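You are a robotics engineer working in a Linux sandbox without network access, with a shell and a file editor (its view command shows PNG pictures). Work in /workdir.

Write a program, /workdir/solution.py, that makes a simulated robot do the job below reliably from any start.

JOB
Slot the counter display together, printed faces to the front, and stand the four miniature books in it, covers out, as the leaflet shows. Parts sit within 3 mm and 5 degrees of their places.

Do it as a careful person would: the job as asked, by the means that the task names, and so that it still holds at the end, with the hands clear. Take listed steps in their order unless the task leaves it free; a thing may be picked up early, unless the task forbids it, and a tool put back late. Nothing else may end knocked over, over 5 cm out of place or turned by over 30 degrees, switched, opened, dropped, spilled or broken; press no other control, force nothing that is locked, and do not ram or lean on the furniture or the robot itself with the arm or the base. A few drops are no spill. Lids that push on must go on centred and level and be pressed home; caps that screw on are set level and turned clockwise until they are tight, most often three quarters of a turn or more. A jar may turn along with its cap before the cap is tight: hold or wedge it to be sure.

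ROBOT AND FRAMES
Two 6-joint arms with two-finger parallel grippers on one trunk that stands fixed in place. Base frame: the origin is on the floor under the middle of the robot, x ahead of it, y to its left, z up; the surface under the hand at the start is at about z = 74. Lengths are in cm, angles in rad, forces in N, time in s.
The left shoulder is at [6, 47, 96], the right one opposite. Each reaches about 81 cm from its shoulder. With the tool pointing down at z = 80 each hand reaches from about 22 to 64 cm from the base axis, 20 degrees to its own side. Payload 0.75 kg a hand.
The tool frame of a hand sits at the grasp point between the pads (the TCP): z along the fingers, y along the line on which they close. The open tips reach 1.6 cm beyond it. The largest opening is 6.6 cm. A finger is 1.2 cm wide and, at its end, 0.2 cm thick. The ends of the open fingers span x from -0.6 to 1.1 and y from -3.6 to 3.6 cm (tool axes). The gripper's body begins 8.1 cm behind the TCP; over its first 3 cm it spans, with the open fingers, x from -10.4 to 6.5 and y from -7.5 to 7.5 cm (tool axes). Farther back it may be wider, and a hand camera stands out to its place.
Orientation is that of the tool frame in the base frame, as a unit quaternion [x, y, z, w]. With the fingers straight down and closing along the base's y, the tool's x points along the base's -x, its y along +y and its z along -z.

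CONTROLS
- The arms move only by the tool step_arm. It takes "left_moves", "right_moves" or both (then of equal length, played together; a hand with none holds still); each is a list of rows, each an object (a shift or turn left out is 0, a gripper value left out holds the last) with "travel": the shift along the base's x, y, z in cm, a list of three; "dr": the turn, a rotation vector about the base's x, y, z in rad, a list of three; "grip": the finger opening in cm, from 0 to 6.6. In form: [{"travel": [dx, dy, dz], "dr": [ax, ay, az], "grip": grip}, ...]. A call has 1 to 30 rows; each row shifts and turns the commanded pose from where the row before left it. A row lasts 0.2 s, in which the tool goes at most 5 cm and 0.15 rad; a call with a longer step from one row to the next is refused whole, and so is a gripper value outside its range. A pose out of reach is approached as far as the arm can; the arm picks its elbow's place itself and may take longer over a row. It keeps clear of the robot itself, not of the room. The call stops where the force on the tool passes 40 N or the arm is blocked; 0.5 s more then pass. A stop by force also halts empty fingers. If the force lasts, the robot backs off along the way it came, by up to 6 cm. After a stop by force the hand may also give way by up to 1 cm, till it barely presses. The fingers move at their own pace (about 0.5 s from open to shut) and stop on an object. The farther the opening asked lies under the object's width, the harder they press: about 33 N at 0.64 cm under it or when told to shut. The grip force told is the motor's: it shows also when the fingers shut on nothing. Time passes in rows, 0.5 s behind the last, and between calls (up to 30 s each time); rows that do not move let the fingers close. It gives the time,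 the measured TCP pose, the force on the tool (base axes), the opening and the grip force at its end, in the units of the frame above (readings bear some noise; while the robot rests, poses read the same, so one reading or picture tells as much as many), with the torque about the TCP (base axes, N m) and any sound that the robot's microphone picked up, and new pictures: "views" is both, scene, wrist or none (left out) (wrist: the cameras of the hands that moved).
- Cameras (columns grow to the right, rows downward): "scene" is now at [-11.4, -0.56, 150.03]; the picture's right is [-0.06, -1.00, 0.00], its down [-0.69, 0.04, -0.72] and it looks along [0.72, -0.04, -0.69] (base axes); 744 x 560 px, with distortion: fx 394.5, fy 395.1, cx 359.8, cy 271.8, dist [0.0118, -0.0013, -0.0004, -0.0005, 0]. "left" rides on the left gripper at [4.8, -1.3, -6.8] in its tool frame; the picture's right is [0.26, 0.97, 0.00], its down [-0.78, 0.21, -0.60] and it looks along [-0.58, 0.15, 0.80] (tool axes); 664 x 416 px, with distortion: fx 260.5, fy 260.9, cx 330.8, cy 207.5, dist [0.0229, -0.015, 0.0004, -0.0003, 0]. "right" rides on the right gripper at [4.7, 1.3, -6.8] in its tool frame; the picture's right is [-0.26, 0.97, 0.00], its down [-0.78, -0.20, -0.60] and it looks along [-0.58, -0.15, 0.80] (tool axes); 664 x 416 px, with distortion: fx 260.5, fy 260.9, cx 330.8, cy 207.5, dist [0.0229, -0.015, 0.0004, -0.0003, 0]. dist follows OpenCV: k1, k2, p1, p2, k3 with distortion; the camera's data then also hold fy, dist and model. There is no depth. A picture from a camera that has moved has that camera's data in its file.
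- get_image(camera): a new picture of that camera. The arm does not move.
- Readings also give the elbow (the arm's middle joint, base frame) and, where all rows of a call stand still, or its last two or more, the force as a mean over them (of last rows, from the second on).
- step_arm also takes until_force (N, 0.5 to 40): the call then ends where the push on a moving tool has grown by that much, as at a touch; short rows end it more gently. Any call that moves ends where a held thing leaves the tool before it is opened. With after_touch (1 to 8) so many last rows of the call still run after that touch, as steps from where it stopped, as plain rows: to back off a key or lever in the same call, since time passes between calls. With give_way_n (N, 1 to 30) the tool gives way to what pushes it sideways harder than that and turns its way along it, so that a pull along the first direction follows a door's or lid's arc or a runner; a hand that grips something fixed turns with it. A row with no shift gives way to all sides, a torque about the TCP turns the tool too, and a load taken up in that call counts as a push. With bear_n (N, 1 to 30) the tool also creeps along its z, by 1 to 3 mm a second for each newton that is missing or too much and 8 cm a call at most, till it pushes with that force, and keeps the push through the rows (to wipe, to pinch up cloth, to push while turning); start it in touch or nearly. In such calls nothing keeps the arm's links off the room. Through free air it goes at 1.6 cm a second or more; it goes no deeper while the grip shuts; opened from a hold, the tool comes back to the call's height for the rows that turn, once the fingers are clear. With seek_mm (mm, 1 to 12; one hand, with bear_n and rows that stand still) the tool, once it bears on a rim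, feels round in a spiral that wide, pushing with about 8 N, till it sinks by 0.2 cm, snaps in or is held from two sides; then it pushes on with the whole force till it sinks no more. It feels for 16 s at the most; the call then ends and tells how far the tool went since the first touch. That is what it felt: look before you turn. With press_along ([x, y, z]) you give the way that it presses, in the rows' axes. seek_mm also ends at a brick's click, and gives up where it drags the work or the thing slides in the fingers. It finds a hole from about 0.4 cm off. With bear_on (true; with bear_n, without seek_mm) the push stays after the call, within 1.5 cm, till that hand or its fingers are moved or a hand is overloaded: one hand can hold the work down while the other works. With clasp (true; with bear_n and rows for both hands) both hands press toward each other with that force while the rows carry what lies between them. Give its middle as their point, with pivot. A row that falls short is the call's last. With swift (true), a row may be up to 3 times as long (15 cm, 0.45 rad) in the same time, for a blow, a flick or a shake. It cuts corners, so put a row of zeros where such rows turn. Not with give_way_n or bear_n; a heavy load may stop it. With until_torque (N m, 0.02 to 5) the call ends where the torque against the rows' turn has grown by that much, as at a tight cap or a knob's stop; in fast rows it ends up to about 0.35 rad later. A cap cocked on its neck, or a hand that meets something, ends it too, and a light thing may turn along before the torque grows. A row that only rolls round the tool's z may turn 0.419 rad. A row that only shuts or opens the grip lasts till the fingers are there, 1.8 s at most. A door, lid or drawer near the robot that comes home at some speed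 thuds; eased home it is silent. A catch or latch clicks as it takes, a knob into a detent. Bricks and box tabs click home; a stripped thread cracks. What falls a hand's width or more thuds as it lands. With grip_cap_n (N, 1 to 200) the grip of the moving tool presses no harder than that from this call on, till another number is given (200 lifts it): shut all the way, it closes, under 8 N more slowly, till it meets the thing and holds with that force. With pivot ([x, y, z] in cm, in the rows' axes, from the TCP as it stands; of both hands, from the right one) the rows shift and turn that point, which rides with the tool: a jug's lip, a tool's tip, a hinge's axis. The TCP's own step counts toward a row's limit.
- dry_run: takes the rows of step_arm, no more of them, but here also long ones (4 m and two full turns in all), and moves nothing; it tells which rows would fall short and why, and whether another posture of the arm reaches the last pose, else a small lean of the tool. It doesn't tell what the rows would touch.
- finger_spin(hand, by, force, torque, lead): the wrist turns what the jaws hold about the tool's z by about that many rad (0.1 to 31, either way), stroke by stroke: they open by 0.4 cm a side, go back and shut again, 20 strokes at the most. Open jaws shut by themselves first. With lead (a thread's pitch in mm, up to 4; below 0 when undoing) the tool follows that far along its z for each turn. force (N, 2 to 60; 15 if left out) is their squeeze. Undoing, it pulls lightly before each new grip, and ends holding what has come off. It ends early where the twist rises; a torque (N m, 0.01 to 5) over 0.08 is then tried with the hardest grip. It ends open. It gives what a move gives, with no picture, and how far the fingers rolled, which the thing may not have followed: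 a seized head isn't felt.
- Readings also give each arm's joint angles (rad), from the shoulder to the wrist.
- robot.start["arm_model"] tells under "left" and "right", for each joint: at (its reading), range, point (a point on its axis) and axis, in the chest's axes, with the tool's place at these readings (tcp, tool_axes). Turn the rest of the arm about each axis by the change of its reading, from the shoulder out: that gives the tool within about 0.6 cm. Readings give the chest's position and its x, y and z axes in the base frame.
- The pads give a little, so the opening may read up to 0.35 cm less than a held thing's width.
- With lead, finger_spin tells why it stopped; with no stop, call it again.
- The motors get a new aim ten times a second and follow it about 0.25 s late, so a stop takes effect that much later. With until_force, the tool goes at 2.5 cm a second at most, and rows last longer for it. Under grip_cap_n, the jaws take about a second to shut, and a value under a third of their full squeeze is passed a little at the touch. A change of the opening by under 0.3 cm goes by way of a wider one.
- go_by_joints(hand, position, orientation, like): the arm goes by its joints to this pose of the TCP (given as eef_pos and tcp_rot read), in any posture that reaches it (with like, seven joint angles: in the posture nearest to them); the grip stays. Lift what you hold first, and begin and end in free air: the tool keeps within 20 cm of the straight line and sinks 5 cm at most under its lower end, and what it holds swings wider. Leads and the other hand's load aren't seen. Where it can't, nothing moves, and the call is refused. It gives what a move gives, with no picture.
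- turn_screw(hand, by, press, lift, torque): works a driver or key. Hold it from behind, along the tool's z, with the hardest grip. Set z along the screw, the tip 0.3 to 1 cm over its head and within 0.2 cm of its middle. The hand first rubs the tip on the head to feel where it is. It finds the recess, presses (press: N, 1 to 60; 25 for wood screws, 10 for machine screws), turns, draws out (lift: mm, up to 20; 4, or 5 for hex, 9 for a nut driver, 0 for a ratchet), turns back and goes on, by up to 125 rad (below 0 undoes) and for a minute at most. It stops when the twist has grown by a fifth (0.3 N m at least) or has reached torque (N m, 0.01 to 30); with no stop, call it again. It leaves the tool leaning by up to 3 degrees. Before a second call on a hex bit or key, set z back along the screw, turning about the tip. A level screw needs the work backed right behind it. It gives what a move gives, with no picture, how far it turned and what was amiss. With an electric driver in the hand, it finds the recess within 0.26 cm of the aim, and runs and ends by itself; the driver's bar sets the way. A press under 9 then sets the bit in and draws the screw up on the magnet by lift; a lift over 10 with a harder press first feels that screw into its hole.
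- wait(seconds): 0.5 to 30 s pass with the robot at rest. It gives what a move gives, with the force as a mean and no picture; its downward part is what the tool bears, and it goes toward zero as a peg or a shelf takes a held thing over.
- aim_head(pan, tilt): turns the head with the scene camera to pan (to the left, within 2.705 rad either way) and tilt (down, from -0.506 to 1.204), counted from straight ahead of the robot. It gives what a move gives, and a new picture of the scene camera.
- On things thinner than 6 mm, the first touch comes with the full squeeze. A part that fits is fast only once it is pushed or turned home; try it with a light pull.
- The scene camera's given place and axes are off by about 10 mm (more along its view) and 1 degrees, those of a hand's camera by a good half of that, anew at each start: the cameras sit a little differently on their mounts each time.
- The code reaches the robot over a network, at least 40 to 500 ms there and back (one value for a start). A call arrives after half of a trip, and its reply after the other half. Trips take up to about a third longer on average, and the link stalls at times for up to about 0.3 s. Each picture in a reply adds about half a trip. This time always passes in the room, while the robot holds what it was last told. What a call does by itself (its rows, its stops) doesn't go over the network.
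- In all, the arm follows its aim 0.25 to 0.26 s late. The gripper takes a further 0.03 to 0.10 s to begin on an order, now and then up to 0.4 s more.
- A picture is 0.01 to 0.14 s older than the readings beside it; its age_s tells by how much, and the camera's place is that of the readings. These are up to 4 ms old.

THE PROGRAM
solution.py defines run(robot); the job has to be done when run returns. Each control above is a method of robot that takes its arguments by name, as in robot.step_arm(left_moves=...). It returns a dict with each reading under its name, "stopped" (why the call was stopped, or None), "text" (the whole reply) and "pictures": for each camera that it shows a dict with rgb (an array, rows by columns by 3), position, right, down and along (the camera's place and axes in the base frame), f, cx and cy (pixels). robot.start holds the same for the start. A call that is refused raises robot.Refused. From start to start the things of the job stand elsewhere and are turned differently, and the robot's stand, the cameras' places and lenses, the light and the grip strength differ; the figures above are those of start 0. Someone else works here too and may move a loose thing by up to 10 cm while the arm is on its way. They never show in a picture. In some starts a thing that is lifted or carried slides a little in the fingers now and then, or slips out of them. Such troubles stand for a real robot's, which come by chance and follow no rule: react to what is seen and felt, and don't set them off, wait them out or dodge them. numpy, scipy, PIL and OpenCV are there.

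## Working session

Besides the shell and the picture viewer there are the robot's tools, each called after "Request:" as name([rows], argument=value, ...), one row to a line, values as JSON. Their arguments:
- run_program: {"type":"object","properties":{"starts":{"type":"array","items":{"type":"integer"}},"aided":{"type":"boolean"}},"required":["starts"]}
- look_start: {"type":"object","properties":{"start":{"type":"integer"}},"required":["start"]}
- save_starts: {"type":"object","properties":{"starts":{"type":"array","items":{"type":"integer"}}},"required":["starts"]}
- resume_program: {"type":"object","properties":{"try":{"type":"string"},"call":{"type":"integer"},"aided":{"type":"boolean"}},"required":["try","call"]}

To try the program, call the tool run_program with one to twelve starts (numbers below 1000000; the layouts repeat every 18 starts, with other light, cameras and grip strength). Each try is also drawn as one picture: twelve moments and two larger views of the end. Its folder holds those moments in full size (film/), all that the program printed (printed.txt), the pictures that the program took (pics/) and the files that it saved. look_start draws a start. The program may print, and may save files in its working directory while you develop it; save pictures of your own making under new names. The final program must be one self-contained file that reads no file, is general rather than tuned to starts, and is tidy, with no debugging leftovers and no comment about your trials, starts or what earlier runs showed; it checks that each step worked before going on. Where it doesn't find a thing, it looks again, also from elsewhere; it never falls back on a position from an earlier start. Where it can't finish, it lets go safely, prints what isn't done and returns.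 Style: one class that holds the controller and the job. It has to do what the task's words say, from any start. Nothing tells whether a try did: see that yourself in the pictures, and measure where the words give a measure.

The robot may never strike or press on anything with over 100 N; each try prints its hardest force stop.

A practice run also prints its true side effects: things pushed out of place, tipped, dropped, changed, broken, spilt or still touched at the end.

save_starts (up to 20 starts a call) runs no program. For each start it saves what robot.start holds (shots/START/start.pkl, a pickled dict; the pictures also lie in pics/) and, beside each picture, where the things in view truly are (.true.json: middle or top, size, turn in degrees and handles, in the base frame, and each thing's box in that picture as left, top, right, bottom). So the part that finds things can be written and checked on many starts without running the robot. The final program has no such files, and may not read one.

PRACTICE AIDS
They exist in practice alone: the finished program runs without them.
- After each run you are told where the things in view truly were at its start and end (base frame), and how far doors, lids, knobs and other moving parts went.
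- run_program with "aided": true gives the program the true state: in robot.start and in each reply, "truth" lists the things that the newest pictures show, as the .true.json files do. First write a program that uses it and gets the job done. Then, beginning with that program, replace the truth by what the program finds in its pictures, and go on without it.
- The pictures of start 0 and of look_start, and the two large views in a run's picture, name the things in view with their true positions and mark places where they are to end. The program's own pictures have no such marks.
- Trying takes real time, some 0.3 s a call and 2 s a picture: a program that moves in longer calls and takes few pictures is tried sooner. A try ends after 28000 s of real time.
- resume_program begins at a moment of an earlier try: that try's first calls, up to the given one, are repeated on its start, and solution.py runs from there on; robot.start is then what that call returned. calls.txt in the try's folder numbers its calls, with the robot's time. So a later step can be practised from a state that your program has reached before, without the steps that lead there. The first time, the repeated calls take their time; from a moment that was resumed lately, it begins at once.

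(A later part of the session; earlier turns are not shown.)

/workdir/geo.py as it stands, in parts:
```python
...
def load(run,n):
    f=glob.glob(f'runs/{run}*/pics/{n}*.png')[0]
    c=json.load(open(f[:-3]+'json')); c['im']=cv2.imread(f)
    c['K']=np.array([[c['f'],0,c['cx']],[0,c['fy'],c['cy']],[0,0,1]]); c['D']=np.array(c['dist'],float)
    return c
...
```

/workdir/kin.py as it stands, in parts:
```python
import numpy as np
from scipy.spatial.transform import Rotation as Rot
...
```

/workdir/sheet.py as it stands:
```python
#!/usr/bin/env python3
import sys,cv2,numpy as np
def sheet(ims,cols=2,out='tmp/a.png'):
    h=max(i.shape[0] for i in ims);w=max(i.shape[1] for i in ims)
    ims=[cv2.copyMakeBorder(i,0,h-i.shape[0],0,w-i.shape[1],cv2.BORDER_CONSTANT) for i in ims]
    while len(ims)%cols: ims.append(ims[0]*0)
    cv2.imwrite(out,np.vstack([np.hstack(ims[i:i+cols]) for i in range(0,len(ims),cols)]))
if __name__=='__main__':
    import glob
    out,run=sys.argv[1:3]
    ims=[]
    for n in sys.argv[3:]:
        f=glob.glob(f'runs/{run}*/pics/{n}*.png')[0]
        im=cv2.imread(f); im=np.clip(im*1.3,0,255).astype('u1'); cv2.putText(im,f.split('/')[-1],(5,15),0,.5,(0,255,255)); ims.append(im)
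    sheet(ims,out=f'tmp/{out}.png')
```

View /workdir/tmp/a.png

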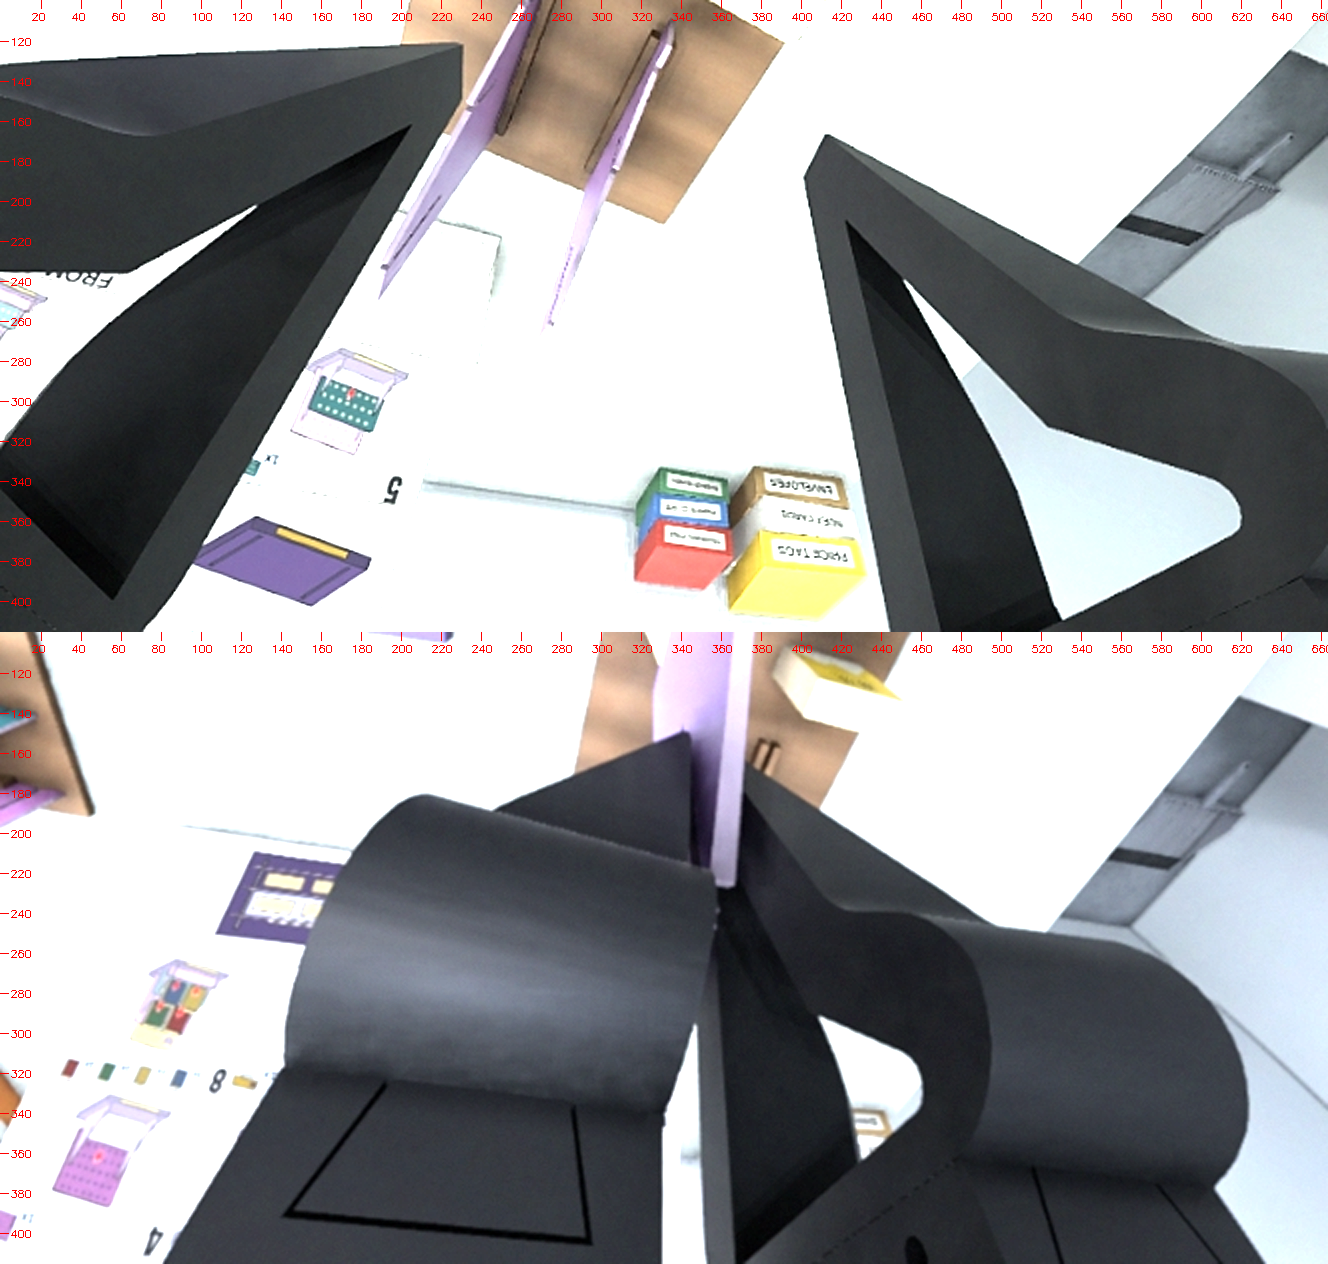

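```bash
cd /workdir; cat > fingcal.py <<'EOF'
import pickle,numpy as np,cv2,glob
from scipy.spatial.transform import Rotation as Rot
from scipy.optimize import least_squares
from scipy.ndimage import map_coordinates as mc
V=[]
def add(d,h,key):
    p=d['pictures'][h]; Rt=Rot.from_quat(d[h+'_tcp_rot']).as_matrix()
    Rc=np.array([p['right'],p['down'],p['along']]).T
    V.append(dict(key=key+h,h=h,g=d[h+'_finger_gap'],im=p['rgb'].astype(float).max(2),R=Rot.from_matrix(Rt.T@Rc).as_matrix(),p=Rt.T@(p['position']-np.array(d[h+'_eef_pos'])),K=np.array([[p['f'],0,p['cx']],[0,p['fy'],p['cy']],[0,0,1]]),D=np.array(p['dist'])))
for s in range(18):
    d=pickle.load(open(f'shots/{s}/start.pkl','rb'))
    for h in('left','right'): add(d,h,str(s))
for s in (15,9,16):
    for d in pickle.load(open(f'runs/006_start{s}/log.pkl','rb')):
        for h in d['pictures']:
            if 2.5<d[h+'_finger_gap']<4: add(d,h,str(s))
for h in('left','right'):
    print(h,np.mean([v['p'] for v in V if v['h']==h],0).round(3),np.std([v['p'] for v in V if v['h']==h],0).round(3),np.mean([v['R'] for v in V if v['h']==h],0).round(4), {tuple(v['K'].ravel()) for v in V if v['h']==h})
keys=sorted({v['key'] for v in V})
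def lines(m):
    return [(np.array([m[0],0,1.6]),np.array([m[1],0,1.6])),(np.array([m[1],0,1.6]),np.array([m[2],0,-3])),(np.array([m[0],m[3],1.6]),np.array([m[4],m[5],-2]))]
def pr(v,e,P):
    R=Rot.from_rotvec(e[3:]).as_matrix()@v['R']; p=v['p']+e[:3]
    return cv2.projectPoints((P-p)@R,np.zeros(3),np.zeros(3),v['K'],v['D'])[0][:,0]
def pts(v,m):
    P=[];T=[];id=[]
    for sg in(1,-1):
        for k,(a,b) in enumerate(lines(m)):
            t=np.linspace(.25,.75,5) if k==0 else np.linspace(.06,.8,14)
            q=a+t[:,None]*(b-a); q[:,1]=sg*(q[:,1]+v['g']/2); d=(b-a)*[1,sg,1]
            P.append(q);T.append(q+.01*d);id+=[k]*len(t)
    return np.vstack(P),np.vstack(T),np.array(id)
m=np.array([.6,-.45,-1.9,.2,1.9,1.4]);E={k:np.zeros(6) for k in keys}
for it,rng in enumerate([35,25,12,6,4,3,3]):
    obs=[]
    for v in V:
        P,T,id=pts(v,m); e=E[v['key']]; a=pr(v,e,P); t=pr(v,e,T)-a; t/=np.linalg.norm(t,axis=1)[:,None]; n=np.c_[t[:,1],-t[:,0]]
        c=np.c_[np.zeros(len(P)),np.sign(P[:,1])*(v['g']/2+.3),np.minimum(P[:,2],1)-.3]
        n*=np.sign(((a-pr(v,e,c))*n).sum(1))[:,None]
        s=np.arange(-rng-3,rng+3.01,.5);Q=a[:,None]+s[None,:,None]*n[:,None]
        I=mc(v['im'],[Q[...,1],Q[...,0]],order=1,mode='nearest');g=np.gradient(I,axis=1)
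        sc=g*(np.roll(I,6,1)<62); sc[:,:6]=0; sc[:,-6:]=0
        j=np.clip(sc.argmax(1),1,len(s)-2);i=np.arange(len(j))
        o=s[j]+.25*(g[i,j-1]-g[i,j+1])/np.minimum(g[i,j-1]-2*g[i,j]+g[i,j+1],-1e-3).clip(max=-1e-3)
        ok=(sc[i,j]>4)&(np.abs(o-s[j])<1)
        obs.append((a+o[:,None]*n,n,ok))
    def f(x):
        r=[]
        for v,(u,n,ok) in zip(V,obs):
            k=keys.index(v['key']); r.append(((pr(v,x[6+6*k:12+6*k],pts(v,x[:6])[0])-u)*n).sum(1)[ok]/(rng/6))
        return np.concatenate(r)
    x=np.r_[m,np.concatenate([E[k] for k in keys])]
    W=np.r_[np.full(6,.1),np.tile([1/.3]*3+[1/.008]*3,len(keys))]; x0=np.r_[m,np.zeros(6*len(keys))]
    own=np.concatenate([np.full(o[2].sum(),keys.index(v['key'])) for v,o in zip(V,obs)])
    for _ in range(4):
        r=f(x);J=np.zeros((len(r),len(x)))
        for j in range(6):
            d=np.zeros(len(x));d[j]=1e-4;J[:,j]=(f(x+d)-r)/1e-4
            d=np.zeros(len(x));d[6+j::6]=1e-5;J[np.arange(len(r)),6+6*own+j]=(f(x+d)-r)/1e-5
        w=1/(1+r*r)
        x=x-np.linalg.solve(J.T@(J*w[:,None])+np.diag(W*W),J.T@(w*r)+W*W*(x-x0))
    m=x[:6];E={k:x[6+6*i:12+6*i] for i,k in enumerate(keys)}
    print(rng,m.round(3),len(r),np.median(np.abs(r))*rng/6)
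A=np.array(list(E.values()));print('mean',A.mean(0).round(3),'std',A.std(0).round(3),np.degrees(A[:,3:].std(0)).round(2))
pickle.dump((m,E),open('tmp/fing.pkl','wb'))
ims=[]
for v in V[10:12]+V[-2:]:
    im=cv2.cvtColor(np.clip(v['im']*1.5,0,255).astype('u1'),cv2.COLOR_GRAY2BGR)
    for q in pr(v,E[v['key']],pts(v,m)[0]): cv2.circle(im,tuple(np.round(q*16).astype(int)),16,(0,0,255),-1,shift=4)
    ims.append(im)
from sheet import sheet; sheet(ims)
EOF
python3 fingcal.py
```

```text
left [ 4.748 -1.259 -6.787] [0.043 0.049 0.014] [[ 2.565e-01 -7.756e-01 -5.768e-01]
 [ 9.666e-01  2.061e-01  1.526e-01]
 [ 5.000e-04 -5.966e-01  8.025e-01]] {(np.float64(260.5), np.float64(0.0), np.float64(330.8), np.float64(0.0), np.float64(260.9), np.float64(207.5), np.float64(0.0), np.float64(0.0), np.float64(1.0))}
right [ 4.74   1.266 -6.775] [0.049 0.054 0.016] [[-2.562e-01 -7.760e-01 -5.764e-01]
 [ 9.666e-01 -2.053e-01 -1.533e-01]
 [ 6.000e-04 -5.964e-01  8.027e-01]] {(np.float64(260.5), np.float64(0.0), np.float64(330.8), np.float64(0.0), np.float64(260.9), np.float64(207.5), np.float64(0.0), np.float64(0.0), np.float64(1.0))}
35 [ 0.852 -0.167 -0.877  0.051  1.649  1.463] 3224 1.1637531092401139
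25 [ 0.88  -0.188 -0.962 -0.061  1.643  1.363] 3279 0.6561554749069803
12 [ 0.887 -0.194 -0.966 -0.118  1.675  1.251] 3262 0.47751229815469837
6 [ 0.874 -0.204 -0.972 -0.113  1.706  1.135] 3179 0.3419093625199383
4 [ 0.852 -0.214 -0.975 -0.064  1.704  1.12 ] 3089 0.2735358246893234
3 [ 0.84  -0.22  -0.978 -0.039  1.699  1.119] 3069 0.23180642900375356
3 [ 0.839 -0.221 -0.98  -0.038  1.696  1.127] 3063 0.2212378061545103
mean [-0.     0.099 -0.181  0.    -0.001  0.001] std [0.41  0.353 0.47  0.027 0.008 0.011] [1.52 0.44 0.64]
```

View /workdir/tmp/a.png

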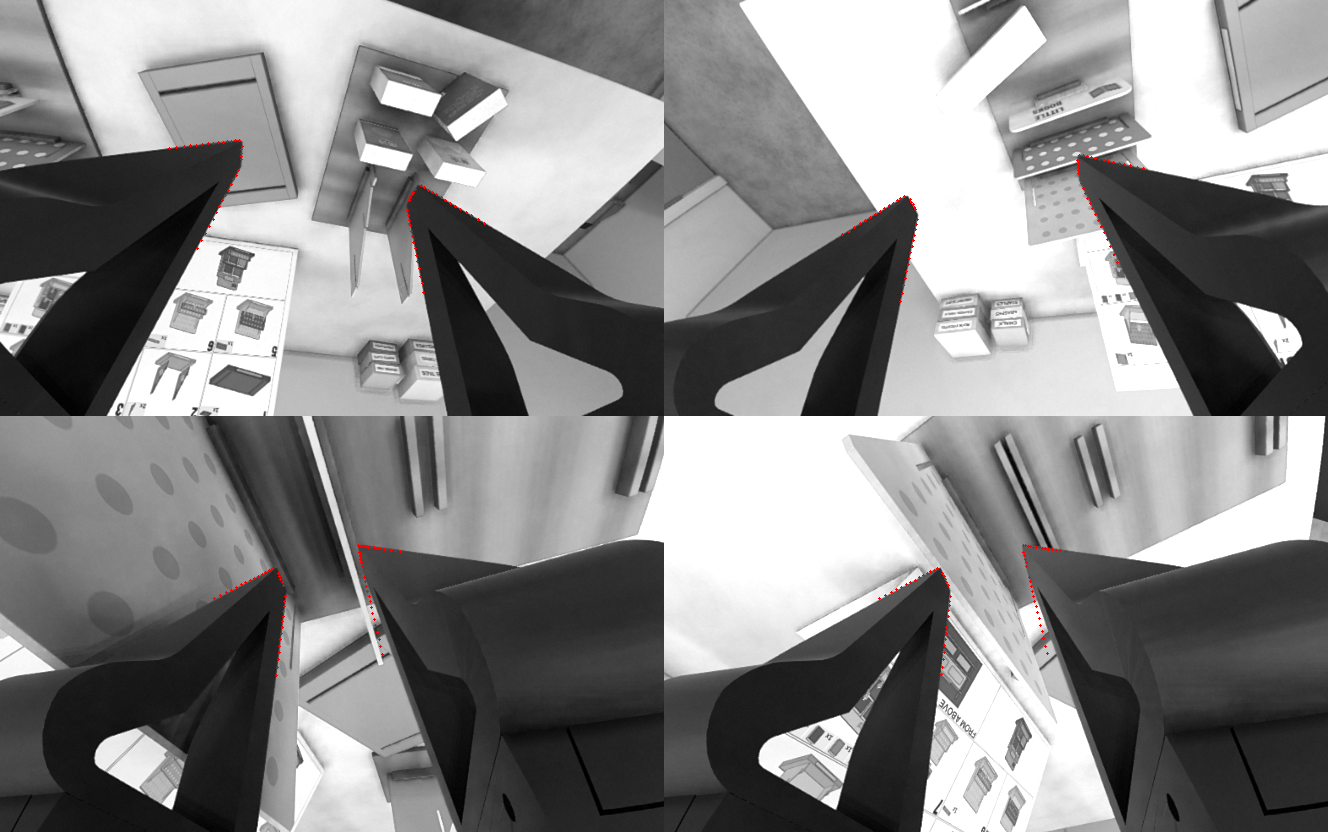

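```bash
cd /workdir; python3 - <<'EOF'
s=open('fingcal.py').read()
s=s.replace("return [(np.array([m[0],0,1.6]),np.array([m[1],0,1.6])),(np.array([m[1],0,1.6]),np.array([m[2],0,-3])),(np.array([m[0],m[3],1.6]),np.array([m[4],m[5],-2]))]",
"return [(np.array([m[0],m[6],m[8]]),np.array([m[1],m[6],m[8]])),(np.array([m[1],m[6],m[8]]),np.array([m[2],m[7],-5])),(np.array([m[0],m[3],m[8]]),np.array([m[4],m[5],-2.5]))]")
s=s.replace("m=np.array([.6,-.45,-1.9,.2,1.9,1.4])","M=9;m=np.array([.7,-.35,-1.8,.1,1.9,1.4,0,.2,1.6])")
s=s.replace("x[6+6*k:12+6*k]","x[M+6*k:M+6+6*k]").replace("x[:6]","x[:M]").replace("np.full(6,.1)","np.full(M,.1)").replace("x[6+6*i:12+6*i]","x[M+6*i:M+6+6*i]")
s=s.replace("""            d=np.zeros(len(x));d[j]=1e-4;J[:,j]=(f(x+d)-r)/1e-4
""","").replace("d[6+j::6]","d[M+j::6]").replace("6+6*own+j","M+6*own+j").replace("        w=1/(1+r*r)","""        for j in range(M):
            d=np.zeros(len(x));d[j]=1e-4;J[:,j]=(f(x+d)-r)/1e-4
        w=1/(1+r*r)""")
s=s.replace("    print(h,np.mean","    if 0: print(h,np.mean").replace("[35,25,12,6,4,3,3]","[35,25,16,12,8,6,4,3,3,2]")
s=s.replace("ok=(sc[i,j]>4)","ok=(a[:,1]<410)&(sc[i,j]>4)")
open('fingcal.py','w').write(s)
EOF
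python3 fingcal.py; python3 -c "
import pickle,numpy as np
m,E=pickle.load(open('/workdir/tmp/fing.pkl','rb'))
for k in list(E)[:14]: print(k,E[k][:3].round(2),np.linalg.norm(E[k][:3]).round(2),np.degrees(E[k][3:]).round(2))"
```

```text
35 [ 0.791 -0.214 -2.597  0.351  1.685  1.938 -0.004  0.645  1.624] 3236 0.6268233718067585
25 [ 0.8   -0.148 -2.574  0.242  1.653  1.986 -0.033  0.646  1.657] 3306 0.3663576408489453
16 [ 0.801 -0.167 -2.573  0.214  1.657  1.98  -0.024  0.647  1.679] 3288 0.277394453116203
12 [ 0.8   -0.175 -2.579  0.202  1.656  1.983 -0.019  0.65   1.692] 3278 0.2396199438581973
8 [ 0.796 -0.183 -2.587  0.199  1.658  1.983 -0.012  0.654  1.71 ] 3264 0.19811526045151803
6 [ 0.792 -0.19  -2.596  0.198  1.656  1.99  -0.008  0.659  1.72 ] 3252 0.17643971274804318
4 [ 0.785 -0.195 -2.613  0.207  1.65   2.009 -0.005  0.667  1.731] 3225 0.15160633249998184
3 [ 0.78  -0.197 -2.625  0.219  1.644  2.025 -0.004  0.674  1.732] 3172 0.1422009271523535
3 [ 0.78  -0.197 -2.627  0.219  1.642  2.031 -0.004  0.674  1.731] 3172 0.14176999829487238
2 [ 0.781 -0.197 -2.638  0.216  1.642  2.035 -0.003  0.68   1.736] 3117 0.12738917977318662
mean [ 0.     0.089  0.002 -0.    -0.     0.   ] std [0.441 0.36  0.481 0.008 0.006 0.006] [0.43 0.34 0.35]
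0left [ 0.51 -0.33 -0.13] 0.62 [-0.21 -0.1  -0.17]
0right [ 0.08 -0.42  0.66] 0.78 [-0.7 -0.   0.3]
10left [-0.81 -0.07  0.42] 0.91 [-0.09 -0.75  0.38]
10right [-0.5   0.74  0.24] 0.93 [-0.36 -0.49 -0.43]
11left [ 0.27  0.51 -0.95] 1.11 [-0.22 -0.11  0.88]
11right [ 0.24  0.49 -0.69] 0.88 [ 0.49 -0.01  0.59]
12left [0.04 0.3  0.18] 0.35 [ 0.03  0.17 -0.13]
12right [ 0.19 -0.48  0.13] 0.53 [ 0.49 -0.93 -0.06]
13left [0.41 0.27 0.5 ] 0.7 [-1.   -0.02 -0.47]
13right [-0.12  0.26  0.33] 0.43 [-0.11  0.47 -0.03]
14left [ 0.03  0.13 -0.02] 0.14 [ 0.15  0.27 -0.41]
14right [0.8  0.17 0.14] 0.83 [0.4  0.22 0.37]
15left [-0.08 -0.4  -0.46] 0.61 [ 0.39 -0.32  0.02]
15right [-0.26  0.13 -0.3 ] 0.41 [0.25 0.03 0.55]
```

```bash
cd /workdir; mkdir -p src; cat > src/a_geom.py <<'EOF'
"""Slots the counter display together and stands the four books in it.

Lengths are in cm.  A pose is a 4 x 4 matrix.  A part's own axes have x to the
right, y to the back and z up, with the origin under the middle of its foot.
"""
from types import SimpleNamespace as Record

import cv2
import numpy as np

TABLE_Z = 74.0
BOARD = 0.8
DEG = np.pi / 180
HANDS = ("left", "right")
BOOKS = ("red", "green", "yellow", "blue")


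# ---------------------------------------------------------------- poses

def shift(x=0.0, y=0.0, z=0.0):
    return twist([x, y, z, 0, 0, 0])


def turn(x=0.0, y=0.0, z=0.0):
    """The pose of a rotation vector that is given in degrees."""
    return twist([0, 0, 0, x * DEG, y * DEG, z * DEG])


def twist(six):
    pose = np.eye(4)
    pose[:3, :3] = cv2.Rodrigues(np.array(six[3:], float))[0]
    pose[:3, 3] = six[:3]
    return pose


def rotvec(matrix):
    return Rotation.from_matrix(matrix[:3, :3]).as_rotvec()


def untwist(pose):
    return np.concatenate([pose[:3, 3], rotvec(pose)])


def inverse(pose):
    back = np.eye(4)
    back[:3, :3] = pose[:3, :3].T
    back[:3, 3] = -pose[:3, 3] @ pose[:3, :3]
    return back


def carry(pose, points):
    return np.asarray(points, float) @ pose[:3, :3].T + pose[:3, 3]


def yaw_of(pose):
    return np.arctan2(pose[1, 0], pose[0, 0]) / DEG


def wrap(degrees):
    return (degrees + 180) % 360 - 180


def spread(x, y, z, about_x, about_y, about_z):
    """Standard deviations of a pose, given in cm and degrees."""
    return np.array([x, y, z, about_x * DEG, about_y * DEG, about_z * DEG])


# ---------------------------------------------------------------- shapes

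# Log brightness (facing up), redness and blueness, relative to the table.
PAINTS = {
    "table": (0.0, 0.0, 0.0), "room": (-0.6, 0.0, 0.0), "dark": (-1.5, 0.03, 0.08),
    "plinth": (-0.5, 0.17, 0.33), "bevel": (-0.7, 0.17, 0.32), "slot": (-1.3, 0.15, 0.3),
    "violet": (-0.15, 0.23, 0.24), "pink": (-0.15, 0.31, 0.24), "teal": (-0.4, -0.53, 0.3),
    "gold": (-0.2, 0.21, -1.0), "wood": (-0.75, 0.24, -0.31), "rim": (-0.05, 0.12, 0.08),
    "step": (0.1, 0.04, 0.1), "clip": (0.05, 0.03, 0.0), "pages": (0.0, 0.06, -0.15),
    "dot": (0.0, 0.05, -0.05), "spot": (-0.4, 0.12, 0.35),
    "red": (-0.85, 0.95, -0.65), "green": (-0.6, -0.45, -0.12),
    "yellow": (-0.2, 0.17, -0.9), "blue": (-0.6, -0.35, 0.62),
}
SHADE = 0.55


def tone(paint, up):
    """The colour to expect of a face whose normal has this upward part."""
    return np.array(PAINTS[paint]) - [SHADE * (1 - max(up, -0.3)), 0, 0]


def prism(outline, front, back, paints):
    """An anticlockwise outline in x and z, drawn out from y = front to back.

    paints are those of the front and of the back, and a function that gives
    the paint of the wall between two points of the outline."""
    outline = [tuple(point) for point in outline]
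    sides = list(zip(outline, outline[1:] + outline[:1]))
    faces, edges = [], []
    cuts = sorted({x for x, _ in outline})
    for a, b in zip(cuts, cuts[1:]):
        spans = [np.interp([a, b], *zip(*sorted(side))) for side in sides
                 if min(side)[0] <= a and max(side)[0] >= b]
        low, high = sorted(spans, key=sum)
        strip = [(a, low[0]), (b, low[1]), (b, high[1]), (a, high[0])]
        faces.append(([(x, front, z) for x, z in strip], paints[0]))
        faces.append(([(x, back, z) for x, z in strip[::-1]], paints[1]))
    for p, q in sides:
        wall = [(p[0], front, p[1]), (p[0], back, p[1]), (q[0], back, q[1]), (q[0], front, q[1])]
        faces.append((wall, paints[2](p, q)))
        edges += [(wall[0], wall[3]), (wall[1], wall[2]), (wall[0], wall[1])]
    return faces, edges


def block(xs, ys, zs, paint, front=None, left=None):
    outline = [(xs[0], zs[0]), (xs[1], zs[0]), (xs[1], zs[1]), (xs[0], zs[1])]
    walls = lambda p, q: left if left and p[0] == q[0] == xs[0] else paint
    return prism(outline, *ys, (front or paint, front or paint, walls))


def card(outline, paint, back=None):
    return prism(outline, -0.15, 0.15, (paint, back or paint, lambda p, q: "rim"))


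def solid(pieces, dots=(), dot_paints=None):
    """Faces for casting rays, and points along the edges for fitting."""
    quads = np.array([quad for faces, _ in pieces for quad, _ in faces], float)
    normals = np.cross(quads[:, 2] - quads[:, 0], quads[:, 3] - quads[:, 1])
    normals /= np.linalg.norm(normals, axis=1, keepdims=True)
    points, ways, order, line = [], [], [], []
    for number, (a, b) in enumerate(np.array([e for _, edges in pieces for e in edges], float)):
        length = np.linalg.norm(b - a)
        count = int(max(1, length // SPACING))
        points.append(a + np.outer((np.arange(count) + 0.5) / count, b - a))
        ways.append(np.tile((b - a) / length, (count, 1)))
        order.append(np.arange(count) - count // 2)
        line.append(np.full(count, number))
    printed = sum(map(len, points))
    angles = np.arange(16) * np.pi / 8
    for x, z in dots:
        points.append(np.c_[x + 0.55 * np.cos(angles), np.full(16, -0.151), z + 0.55 * np.sin(angles)])
        ways.append(np.c_[-np.sin(angles), np.zeros(16), np.cos(angles)])
        order.append(np.arange(16))
        line.append(np.full(16, len(line)))
    points = np.vstack(points)
    corners = quads.reshape(-1, 3)
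    return Record(
        quads=quads, normals=normals, points=points, ways=np.vstack(ways),
        paints=np.array([PAINTS[paint] for faces, _ in pieces for _, paint in faces]),
        order=np.concatenate(order), line=np.concatenate(line),
        printed=np.arange(len(points)) >= printed, dot_paints=dot_paints,
        low=corners.min(0), high=corners.max(0))


def cross_panel(height, slot, paint, rows, dot):
    outline = [(-9, 0)]
    for x in (-7.5, 7.5):
        outline += [(x - 0.33, 0), (x - 0.18, 0.15), (x - 0.18, slot),
                    (x + 0.18, slot), (x + 0.18, 0.15), (x + 0.33, 0)]
    outline += [(9, 0), (9, height - 0.4), (8.6, height), (-8.6, height), (-9, height - 0.4)]
    dots = [(x, height - 1.6 - 3 * row) for x in np.linspace(-6.5, 6.5, 7) for row in range(rows)]
    return solid([card(outline, paint, "violet")], dots, (dot, paint))


def make_shapes():
    groove = [(-10, 0), (10, 0), (10, 2)]
    for x in (7.5, -7.5):
        groove += [(x + 0.33, 2), (x + 0.18, 1.85), (x + 0.18, 0.6),
                   (x - 0.18, 0.6), (x - 0.18, 1.85), (x - 0.33, 2)]
    groove.append((-10, 2))
    walls = lambda p, q: ("plinth" if {p[1], q[1]} <= {0, 2} else "bevel" if 2 in (p[1], q[1]) else "slot")
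    side = [(-5.8, 0), (5.8, 0), (6, 0.2), (6, 15.2), (5.8, 15.4), (4.15, 15.4), (3.98, 15.23),
            (3.98, 9.9), (3.62, 9.9), (3.62, 15.23), (3.45, 15.4), (-0.45, 9.35), (-0.62, 9.18),
            (-0.62, 5.95), (-0.98, 5.95), (-0.98, 9.18), (-1.15, 9.35), (-4.2, 5.0), (-4.37, 4.83),
            (-4.37, 3.2), (-4.73, 3.2), (-4.73, 4.83), (-4.9, 5.0), (-6, 5.0), (-6, 0.2)]
    sign = [(-7.5, 2), (7.5, 2), (7.5, 6.8), (7.15, 7.65), (6.3, 8), (-6.3, 8), (-7.15, 7.65), (-7.5, 6.8)]

    def rails(x, y, long, gap, top, across=True):
        spans = [(-gap / 2 - 0.4, -gap / 2), (gap / 2, gap / 2 + 0.4)]
        if across:
            return [block((x - long, x + long), (y + a, y + b), (BOARD, top), "wood") for a, b in spans]
        return [block((x + a, x + b), (y - long, y + long), (BOARD, top), "wood") for a, b in spans]

    shapes = {
        "plinth": solid([prism(groove, -6.06, 6.06, ("plinth", "plinth", walls)),
                         block((-10, 10), (-7.3, -6.06), (0, 2), "plinth"),
                         block((-10, 10), (6.06, 7.3), (0, 2), "plinth"),
                         block((-6, 6), (-7.32, -7.3), (0.45, 1.55), "gold")]),
        "step": solid([block((-7.2, 7.2), (-2, 2), (0, 6), "step")]),
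        "back": cross_panel(17, 8.5, "pink", 5, "spot"),
        "middle": cross_panel(8.8, 4.55, "teal", 3, "dot"),
        "lip": cross_panel(3.6, 1.8, "pink", 1, "dot"),
        "header": solid([card(sign, "gold", "violet"),
                         block((-3.5, 3.5), (-0.45, -0.18), (0, 2.8), "clip"),
                         block((-3.5, 3.5), (0.18, 0.45), (0, 2.8), "clip")]),
        "side holder": solid([block((-10, 10), (-13.5, 13.5), (0, BOARD), "wood")]
                             + rails(-3.5, 6, 5, 0.38, 2.2, False) + rails(3.5, 6, 5, 0.38, 2.2, False)),
        "cross holder": solid([block((-10, 10), (-15, 15), (0, BOARD), "wood")]
                              + rails(0, -13, 6, 0.38, 2) + rails(0, 0.5, 2.5, 1.0, 2)
                              + rails(0, 6.8, 6, 0.38, 2) + rails(0, 12.2, 6, 0.38, 2)),
    }
    shapes["left side"] = shapes["right side"] = solid([card(side, "violet")])
    for book in BOOKS:
        shapes[book] = solid([block((-2.8, 2.8), (-1.1, 1.1), (0, 8.2), "pages", book, book)])
    return shapes


def finger_points(gap, sign):
    """The corners of a finger's blade and of its root, in the tool's axes."""
    blade = [(0.78, 0, 1.73), (-0.2, 0, 1.73), (0.78, 0.22, 1.73), (-0.2, 0.22, 1.73),
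             (1.64, 0.43, -2.5), (1.64, 2.03, -2.5), (-1.73, 0.43, -2.5), (-1.73, 2.03, -2.5)]
    root = [(x, y, z) for x, z in ((1.7, -2.5), (2.75, -3.5), (2.95, -4.6), (2.7, -6.2), (2.0, -8.1),
                                   (-1.73, -2.5), (-2.64, -5), (-2.64, -8.1))
            for y in (0.43 - 0.1 * (z + 2.5), 2.2 - 0.25 * max(z + 2.5, -3))]
    return [(np.array(part) + [0, gap / 2, 0]) * [1, sign, 1] for part in (blade, root)]


def finger_shape(gap):
    """The three edges of each finger that its own camera sees in outline."""
    lines = [((0.78, 0, 1.735), (-0.197, 0, 1.735), 0.25, 0.75, 5),
             ((-0.197, 0, 1.735), (-2.638, 0.68, -5), 0.06, 0.8, 20),
             ((0.781, 0.216, 1.735), (1.642, 2.035, -2.5), 0.06, 0.8, 20)]
    points, ways, inner = [], [], []
    for sign in (1, -1):
        for a, b, first, last, count in lines:
            along = np.linspace(first, last, count)[:, None]
            spots = (np.add(a, along * np.subtract(b, a)) + [0, gap / 2, 0]) * [1, sign, 1]
            points.append(spots)
            ways.append(np.tile(np.subtract(b, a) * [1, sign, 1], (count, 1)))
            inner.append(np.c_[np.full(count, 0.2), np.full(count, sign * (gap / 2 + 0.4)), spots[:, 2] - 0.6])
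    return np.vstack(points), np.vstack(ways), np.vstack(inner)


def corners(xs, ys, zs):
    return np.array([(x, y, z) for x in xs for y in ys for z in zs], float)


HAND_BODY = [corners((-2.4, 2.4), (-7.5, 7.5), (-11.2, -8.1)),
             corners((-3, 3), (-3, 3), (-20, -11)),
             corners((-10.4, -3), (-2.3, 2.3), (-13, -8.1)),
             corners((2.4, 6.5), (-2.4, 2.4), (-11, -8.1))]
EOF
sed -i 's/^import numpy as np$/import numpy as np\nfrom scipy.spatial.transform import Rotation/; s/^BOARD = 0.8/BOARD = 0.8\nSPACING = 0.15/' src/a_geom.py
cat > src/b_vision.py <<'EOF'


# ---------------------------------------------------------------- pictures

def develop(picture):
    """A picture with its lens data, and its colours in the terms of PAINTS."""
    rgb = picture["rgb"].astype(np.float32)
    logs = np.log(rgb + 4)
    mix = np.array([[1 / 3, 1 / 3, 1 / 3], [1, -1, 0], [-0.5, -0.5, 1]], np.float32)
    colours = cv2.transform(logs, mix)
    few = cv2.blur(colours, (5, 5))[2::5, 2::5].reshape(-1, 3)
    bright = few[few[:, 0] > np.percentile(few[:, 0], 55)]
    white = np.zeros(3)
    for reach in (0.2, 0.12, 0.07, 0.05):
        grey = bright[np.hypot(*(bright - white)[:, 1:].T) < reach]
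        if len(grey) > 30:
            white = np.array([np.percentile(grey[:, 0], 65), *np.median(grey[:, 1:], 0)])
    return Record(rgb=rgb, colours=colours - white.astype(np.float32), size=np.array(rgb.shape[1::-1]),
                  focal=np.array([picture["f"], picture.get("fy", picture["f"])]),
                  centre=np.array([picture["cx"], picture["cy"]]),
                  dist=np.array(picture.get("dist", np.zeros(5)), float))


def camera_pose(picture):
    pose = np.eye(4)
    axes = np.array([picture["right"], picture["down"], picture["along"]], float).T
    pose[:3, :3] = Rotation.from_matrix(axes).as_matrix()
    pose[:3, 3] = picture["position"]
    return pose


def project(view, points):
    """The pixels of points that are given in the camera's axes."""
    flat = points[..., :2] / np.maximum(points[..., 2:], 0.05)
    x, y = flat[..., 0], flat[..., 1]
    square = np.minimum(x * x + y * y, 3.0)
    k1, k2, p1, p2 = view.dist[:4]
    bent = flat * (1 + square * (k1 + k2 * square))[..., None]
    bent[..., 0] += 2 * p1 * np.clip(x * y, -2, 2) + p2 * (square + 2 * np.minimum(x * x, 3))
    bent[..., 1] += 2 * p2 * np.clip(x * y, -2, 2) + p1 * (square + 2 * np.minimum(y * y, 3))
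    return bent * view.focal + view.centre


def within(view, pixels, margin):
    return np.all((pixels > margin) & (pixels < view.size - 1 - margin), axis=-1)


def lookup(image, pixels):
    pixels = pixels.astype(np.float32)
    return cv2.remap(image, pixels[..., 0], pixels[..., 1], cv2.INTER_LINEAR, borderMode=cv2.BORDER_REPLICATE)


def hull_mask(view, hulls):
    """Where convex things, given by their corners in the camera's axes, show."""
    mask = np.zeros(view.size[::-1], np.uint8)
    steps = np.linspace(0, 1, 9)[:, None, None, None]
    for hull in hulls:
        if hull[:, 2].min() < 1:
            hull = (hull[:, None] * steps + hull[None] * (1 - steps)).reshape(-1, 3)
        hull = hull[hull[:, 2] > 0.4]
        if len(hull) > 2:
            outline = cv2.convexHull(np.round(project(view, hull)).astype(np.int32))
            cv2.fillConvexPoly(mask, outline, 1)
    return mask


def cast(bodies, camera, rays):
    """The depth and the expected colour of what rays (x, y, 1) meet first.

    bodies are pairs of a shape and its pose in the camera's axes."""
    up = camera[2, :3]
    slope = rays @ up
    depth = np.where(slope < -1e-3, (TABLE_Z - camera[2, 3]) / np.minimum(slope, -1e-3), 1e4)
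    spot = camera[:2, 3] + depth[:, None] * (rays @ camera[:2, :3].T)
    on_table = (spot[:, 0] > 24) & (spot[:, 0] < 90) & (np.abs(spot[:, 1]) < 70)
    colour = np.where(on_table[:, None], PAINTS["table"], PAINTS["room"])
    for shape, pose in bodies:
        quads, normals = carry(pose, shape.quads), shape.normals @ pose[:3, :3].T
        offsets = np.einsum("fi,fi->f", quads[:, 0], normals)
        facing = np.flatnonzero((offsets < 0) & (quads[..., 2].max(1) > 0))
        chosen = np.arange(len(rays))
        if len(facing) and quads[..., 2].min() > 0.1:
            flat = (quads[..., :2] / quads[..., 2:]).reshape(-1, 2)
            chosen = np.flatnonzero(np.all((rays[:, :2] >= flat.min(0)) & (rays[:, :2] <= flat.max(0)), 1))
        if not len(facing) or not len(chosen):
            continue
        quads = quads[facing]
        walls = np.cross(np.roll(quads, -1, 1), quads).transpose(1, 2, 0)
        ray, face = np.nonzero((rays[chosen] @ walls).min(0) >= 0)
        ray, face = chosen[ray], facing[face]
        far = offsets[face] / np.minimum(np.einsum("ni,ni->n", rays[ray], normals[face]), -1e-9)
        order = np.argsort(-far)
        order = order[far[order] < depth[ray[order]]]
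        ray, face = ray[order], face[order]
        depth[ray] = far[order]
        colour[ray] = shape.paints[face]
        colour[ray, 0] -= SHADE * (1 - np.maximum(normals[face] @ up, -0.3))
    return depth, colour


def visible_edges(view, camera, bodies, wanted, pitch, aside):
    """Points on the edges of the wanted bodies that the camera should see.

    They lie about pitch pixels apart and come with the colours that are to be
    expected so many pixels aside, before and behind the edge."""
    found = []
    for number in wanted:
        shape, pose = bodies[number]
        points = carry(pose, shape.points)
        index = np.flatnonzero((points[:, 2] > 2) & within(view, project(view, points), 3))
        points, ways = points[index], shape.ways[index] @ pose[:3, :3].T
        flat = points[:, :2] / points[:, 2:]
        run = (ways[:, :2] - flat * ways[:, 2:]) / points[:, 2:] * view.focal[0]
        pace = np.linalg.norm(run, axis=1) + 1e-6
        stride = 2 ** np.clip(np.round(np.log2(pitch / (pace * SPACING))), 0, 6).astype(int)
        printed = shape.printed[index]
        stride[printed] = np.minimum(stride[printed], 4)
        front = pose[:3, 1] @ pose[:3, 3] > 0
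        keep = (shape.order[index] % stride == 0) & ~(printed & ((pace < 2.5 * aside) | (not front)))
        normal = np.c_[run[:, 1], -run[:, 0]] / pace[:, None]
        found.append((np.full(keep.sum(), number), index[keep], points[keep], normal[keep], printed[keep]))
    body, index, points, normal, printed = (np.concatenate(column) for column in zip(*found))
    keep = np.ones(len(body), bool)
    if len(body):
        keep = lookup(view.hidden, project(view, points)[:, None])[:, 0] == 0
        depth, _ = cast(bodies, camera, points / points[:, 2:])
        keep &= depth > points[:, 2] - 0.03
    body, index, points, normal, printed = (column[keep] for column in (body, index, points, normal, printed))
    beside = np.c_[normal, np.zeros(len(normal))] * aside / view.focal[0]
    rays = points / points[:, 2:]
    before, behind = np.split(cast(bodies, camera, np.vstack([rays - beside, rays + beside]))[1], 2)
    for number in np.unique(body[printed]):
        dots = printed & (body == number)
        behind[dots], before[dots] = (tone(paint, 0) for paint in bodies[number][0].dot_paints)
    keep = np.linalg.norm((behind - before) * [LIGHT, 1, 1], axis=1) > 0.08
    return Record(body=body[keep], index=index[keep], points=points[keep], normal=normal[keep],
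                  before=before[keep], behind=behind[keep])


def edge_scores(view, edges, reach, aside):
    """How well the picture shows each expected edge at steps along its normal."""
    stride = aside / 3
    count = int(np.ceil(reach / stride))
    steps = np.arange(-count - 4, count + 5) * stride
    pixels = project(view, edges.points)[:, None] + steps[:, None] * edges.normal[:, None]
    weights = np.array([LIGHT, 1, 1], np.float32)
    line = lookup(view.colours, pixels)
    line = (line + lookup(view.colours, pixels + edges.normal[:, None, ::-1] * [1.0, -1.0])
            + lookup(view.colours, pixels - edges.normal[:, None, ::-1] * [1.0, -1.0])) / 3 * weights
    line = cv2.blur(line, (3, 1))
    before, behind = line[:, :-8], line[:, 8:]
    want_before, want_behind = ((side * weights).astype(np.float32)[:, None] for side in (edges.before, edges.behind))
    want = want_behind - want_before
    size = np.linalg.norm(want, axis=2)
    rise = behind - before
    along = (rise * want).sum(2) / size
    agree = np.maximum(along, 0) / (np.linalg.norm(rise, axis=2) + 0.01)
    slack = (0.1 + 0.25 * size) ** 2
    misfit = (((before - want_before) ** 2).sum(2) + ((behind - want_behind) ** 2).sum(2)) / slack
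    score = np.tanh(np.maximum(along, 0) / (0.05 + 0.3 * size)) * agree ** 2 / (1 + (misfit / 3) ** 2)
    raw = cv2.blur(lookup(view.rgb, pixels), (3, 1))
    steep = np.linalg.norm(raw[:, 5:-3] - raw[:, 3:-5], axis=2)
    score *= within(view, pixels[:, 4:-4], 1) & (lookup(view.hidden, pixels[:, 4:-4]) == 0)
    return steps[4:-4], score, steep


def edge_peaks(steps, score, steep):
    """The places where the colour changes most steeply, with their scores."""
    left, middle, right = steep[:, :-2], steep[:, 1:-1], steep[:, 2:]
    peak = (middle > left) & (middle >= right)
    fine = 0.5 * (left - right) / np.minimum(left - 2 * middle + right, -1e-3)
    places = steps[1:-1] + (steps[1] - steps[0]) * np.clip(fine, -0.5, 0.5)
    worth = score[:, 1:-1] * peak * middle / (middle + 2)
    best = np.argsort(-worth, axis=1)[:, :4]
    return np.take_along_axis(places, best, 1), np.take_along_axis(worth, best, 1)


def edge_pull(view, camera, points, normal):
    """Pixels along the normal for each cm that points move along the base's axes."""
    sideways = normal * view.focal / points[:, 2:]
    inward = -(sideways * points[:, :2]).sum(1) / points[:, 2]
    return np.c_[sideways, inward] @ camera[:3, :3].T
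EOF
sed -i 's/^SHADE = 0.55/SHADE = 0.55\nLIGHT = 0.35/' src/a_geom.py
```

```text
(no output)
```

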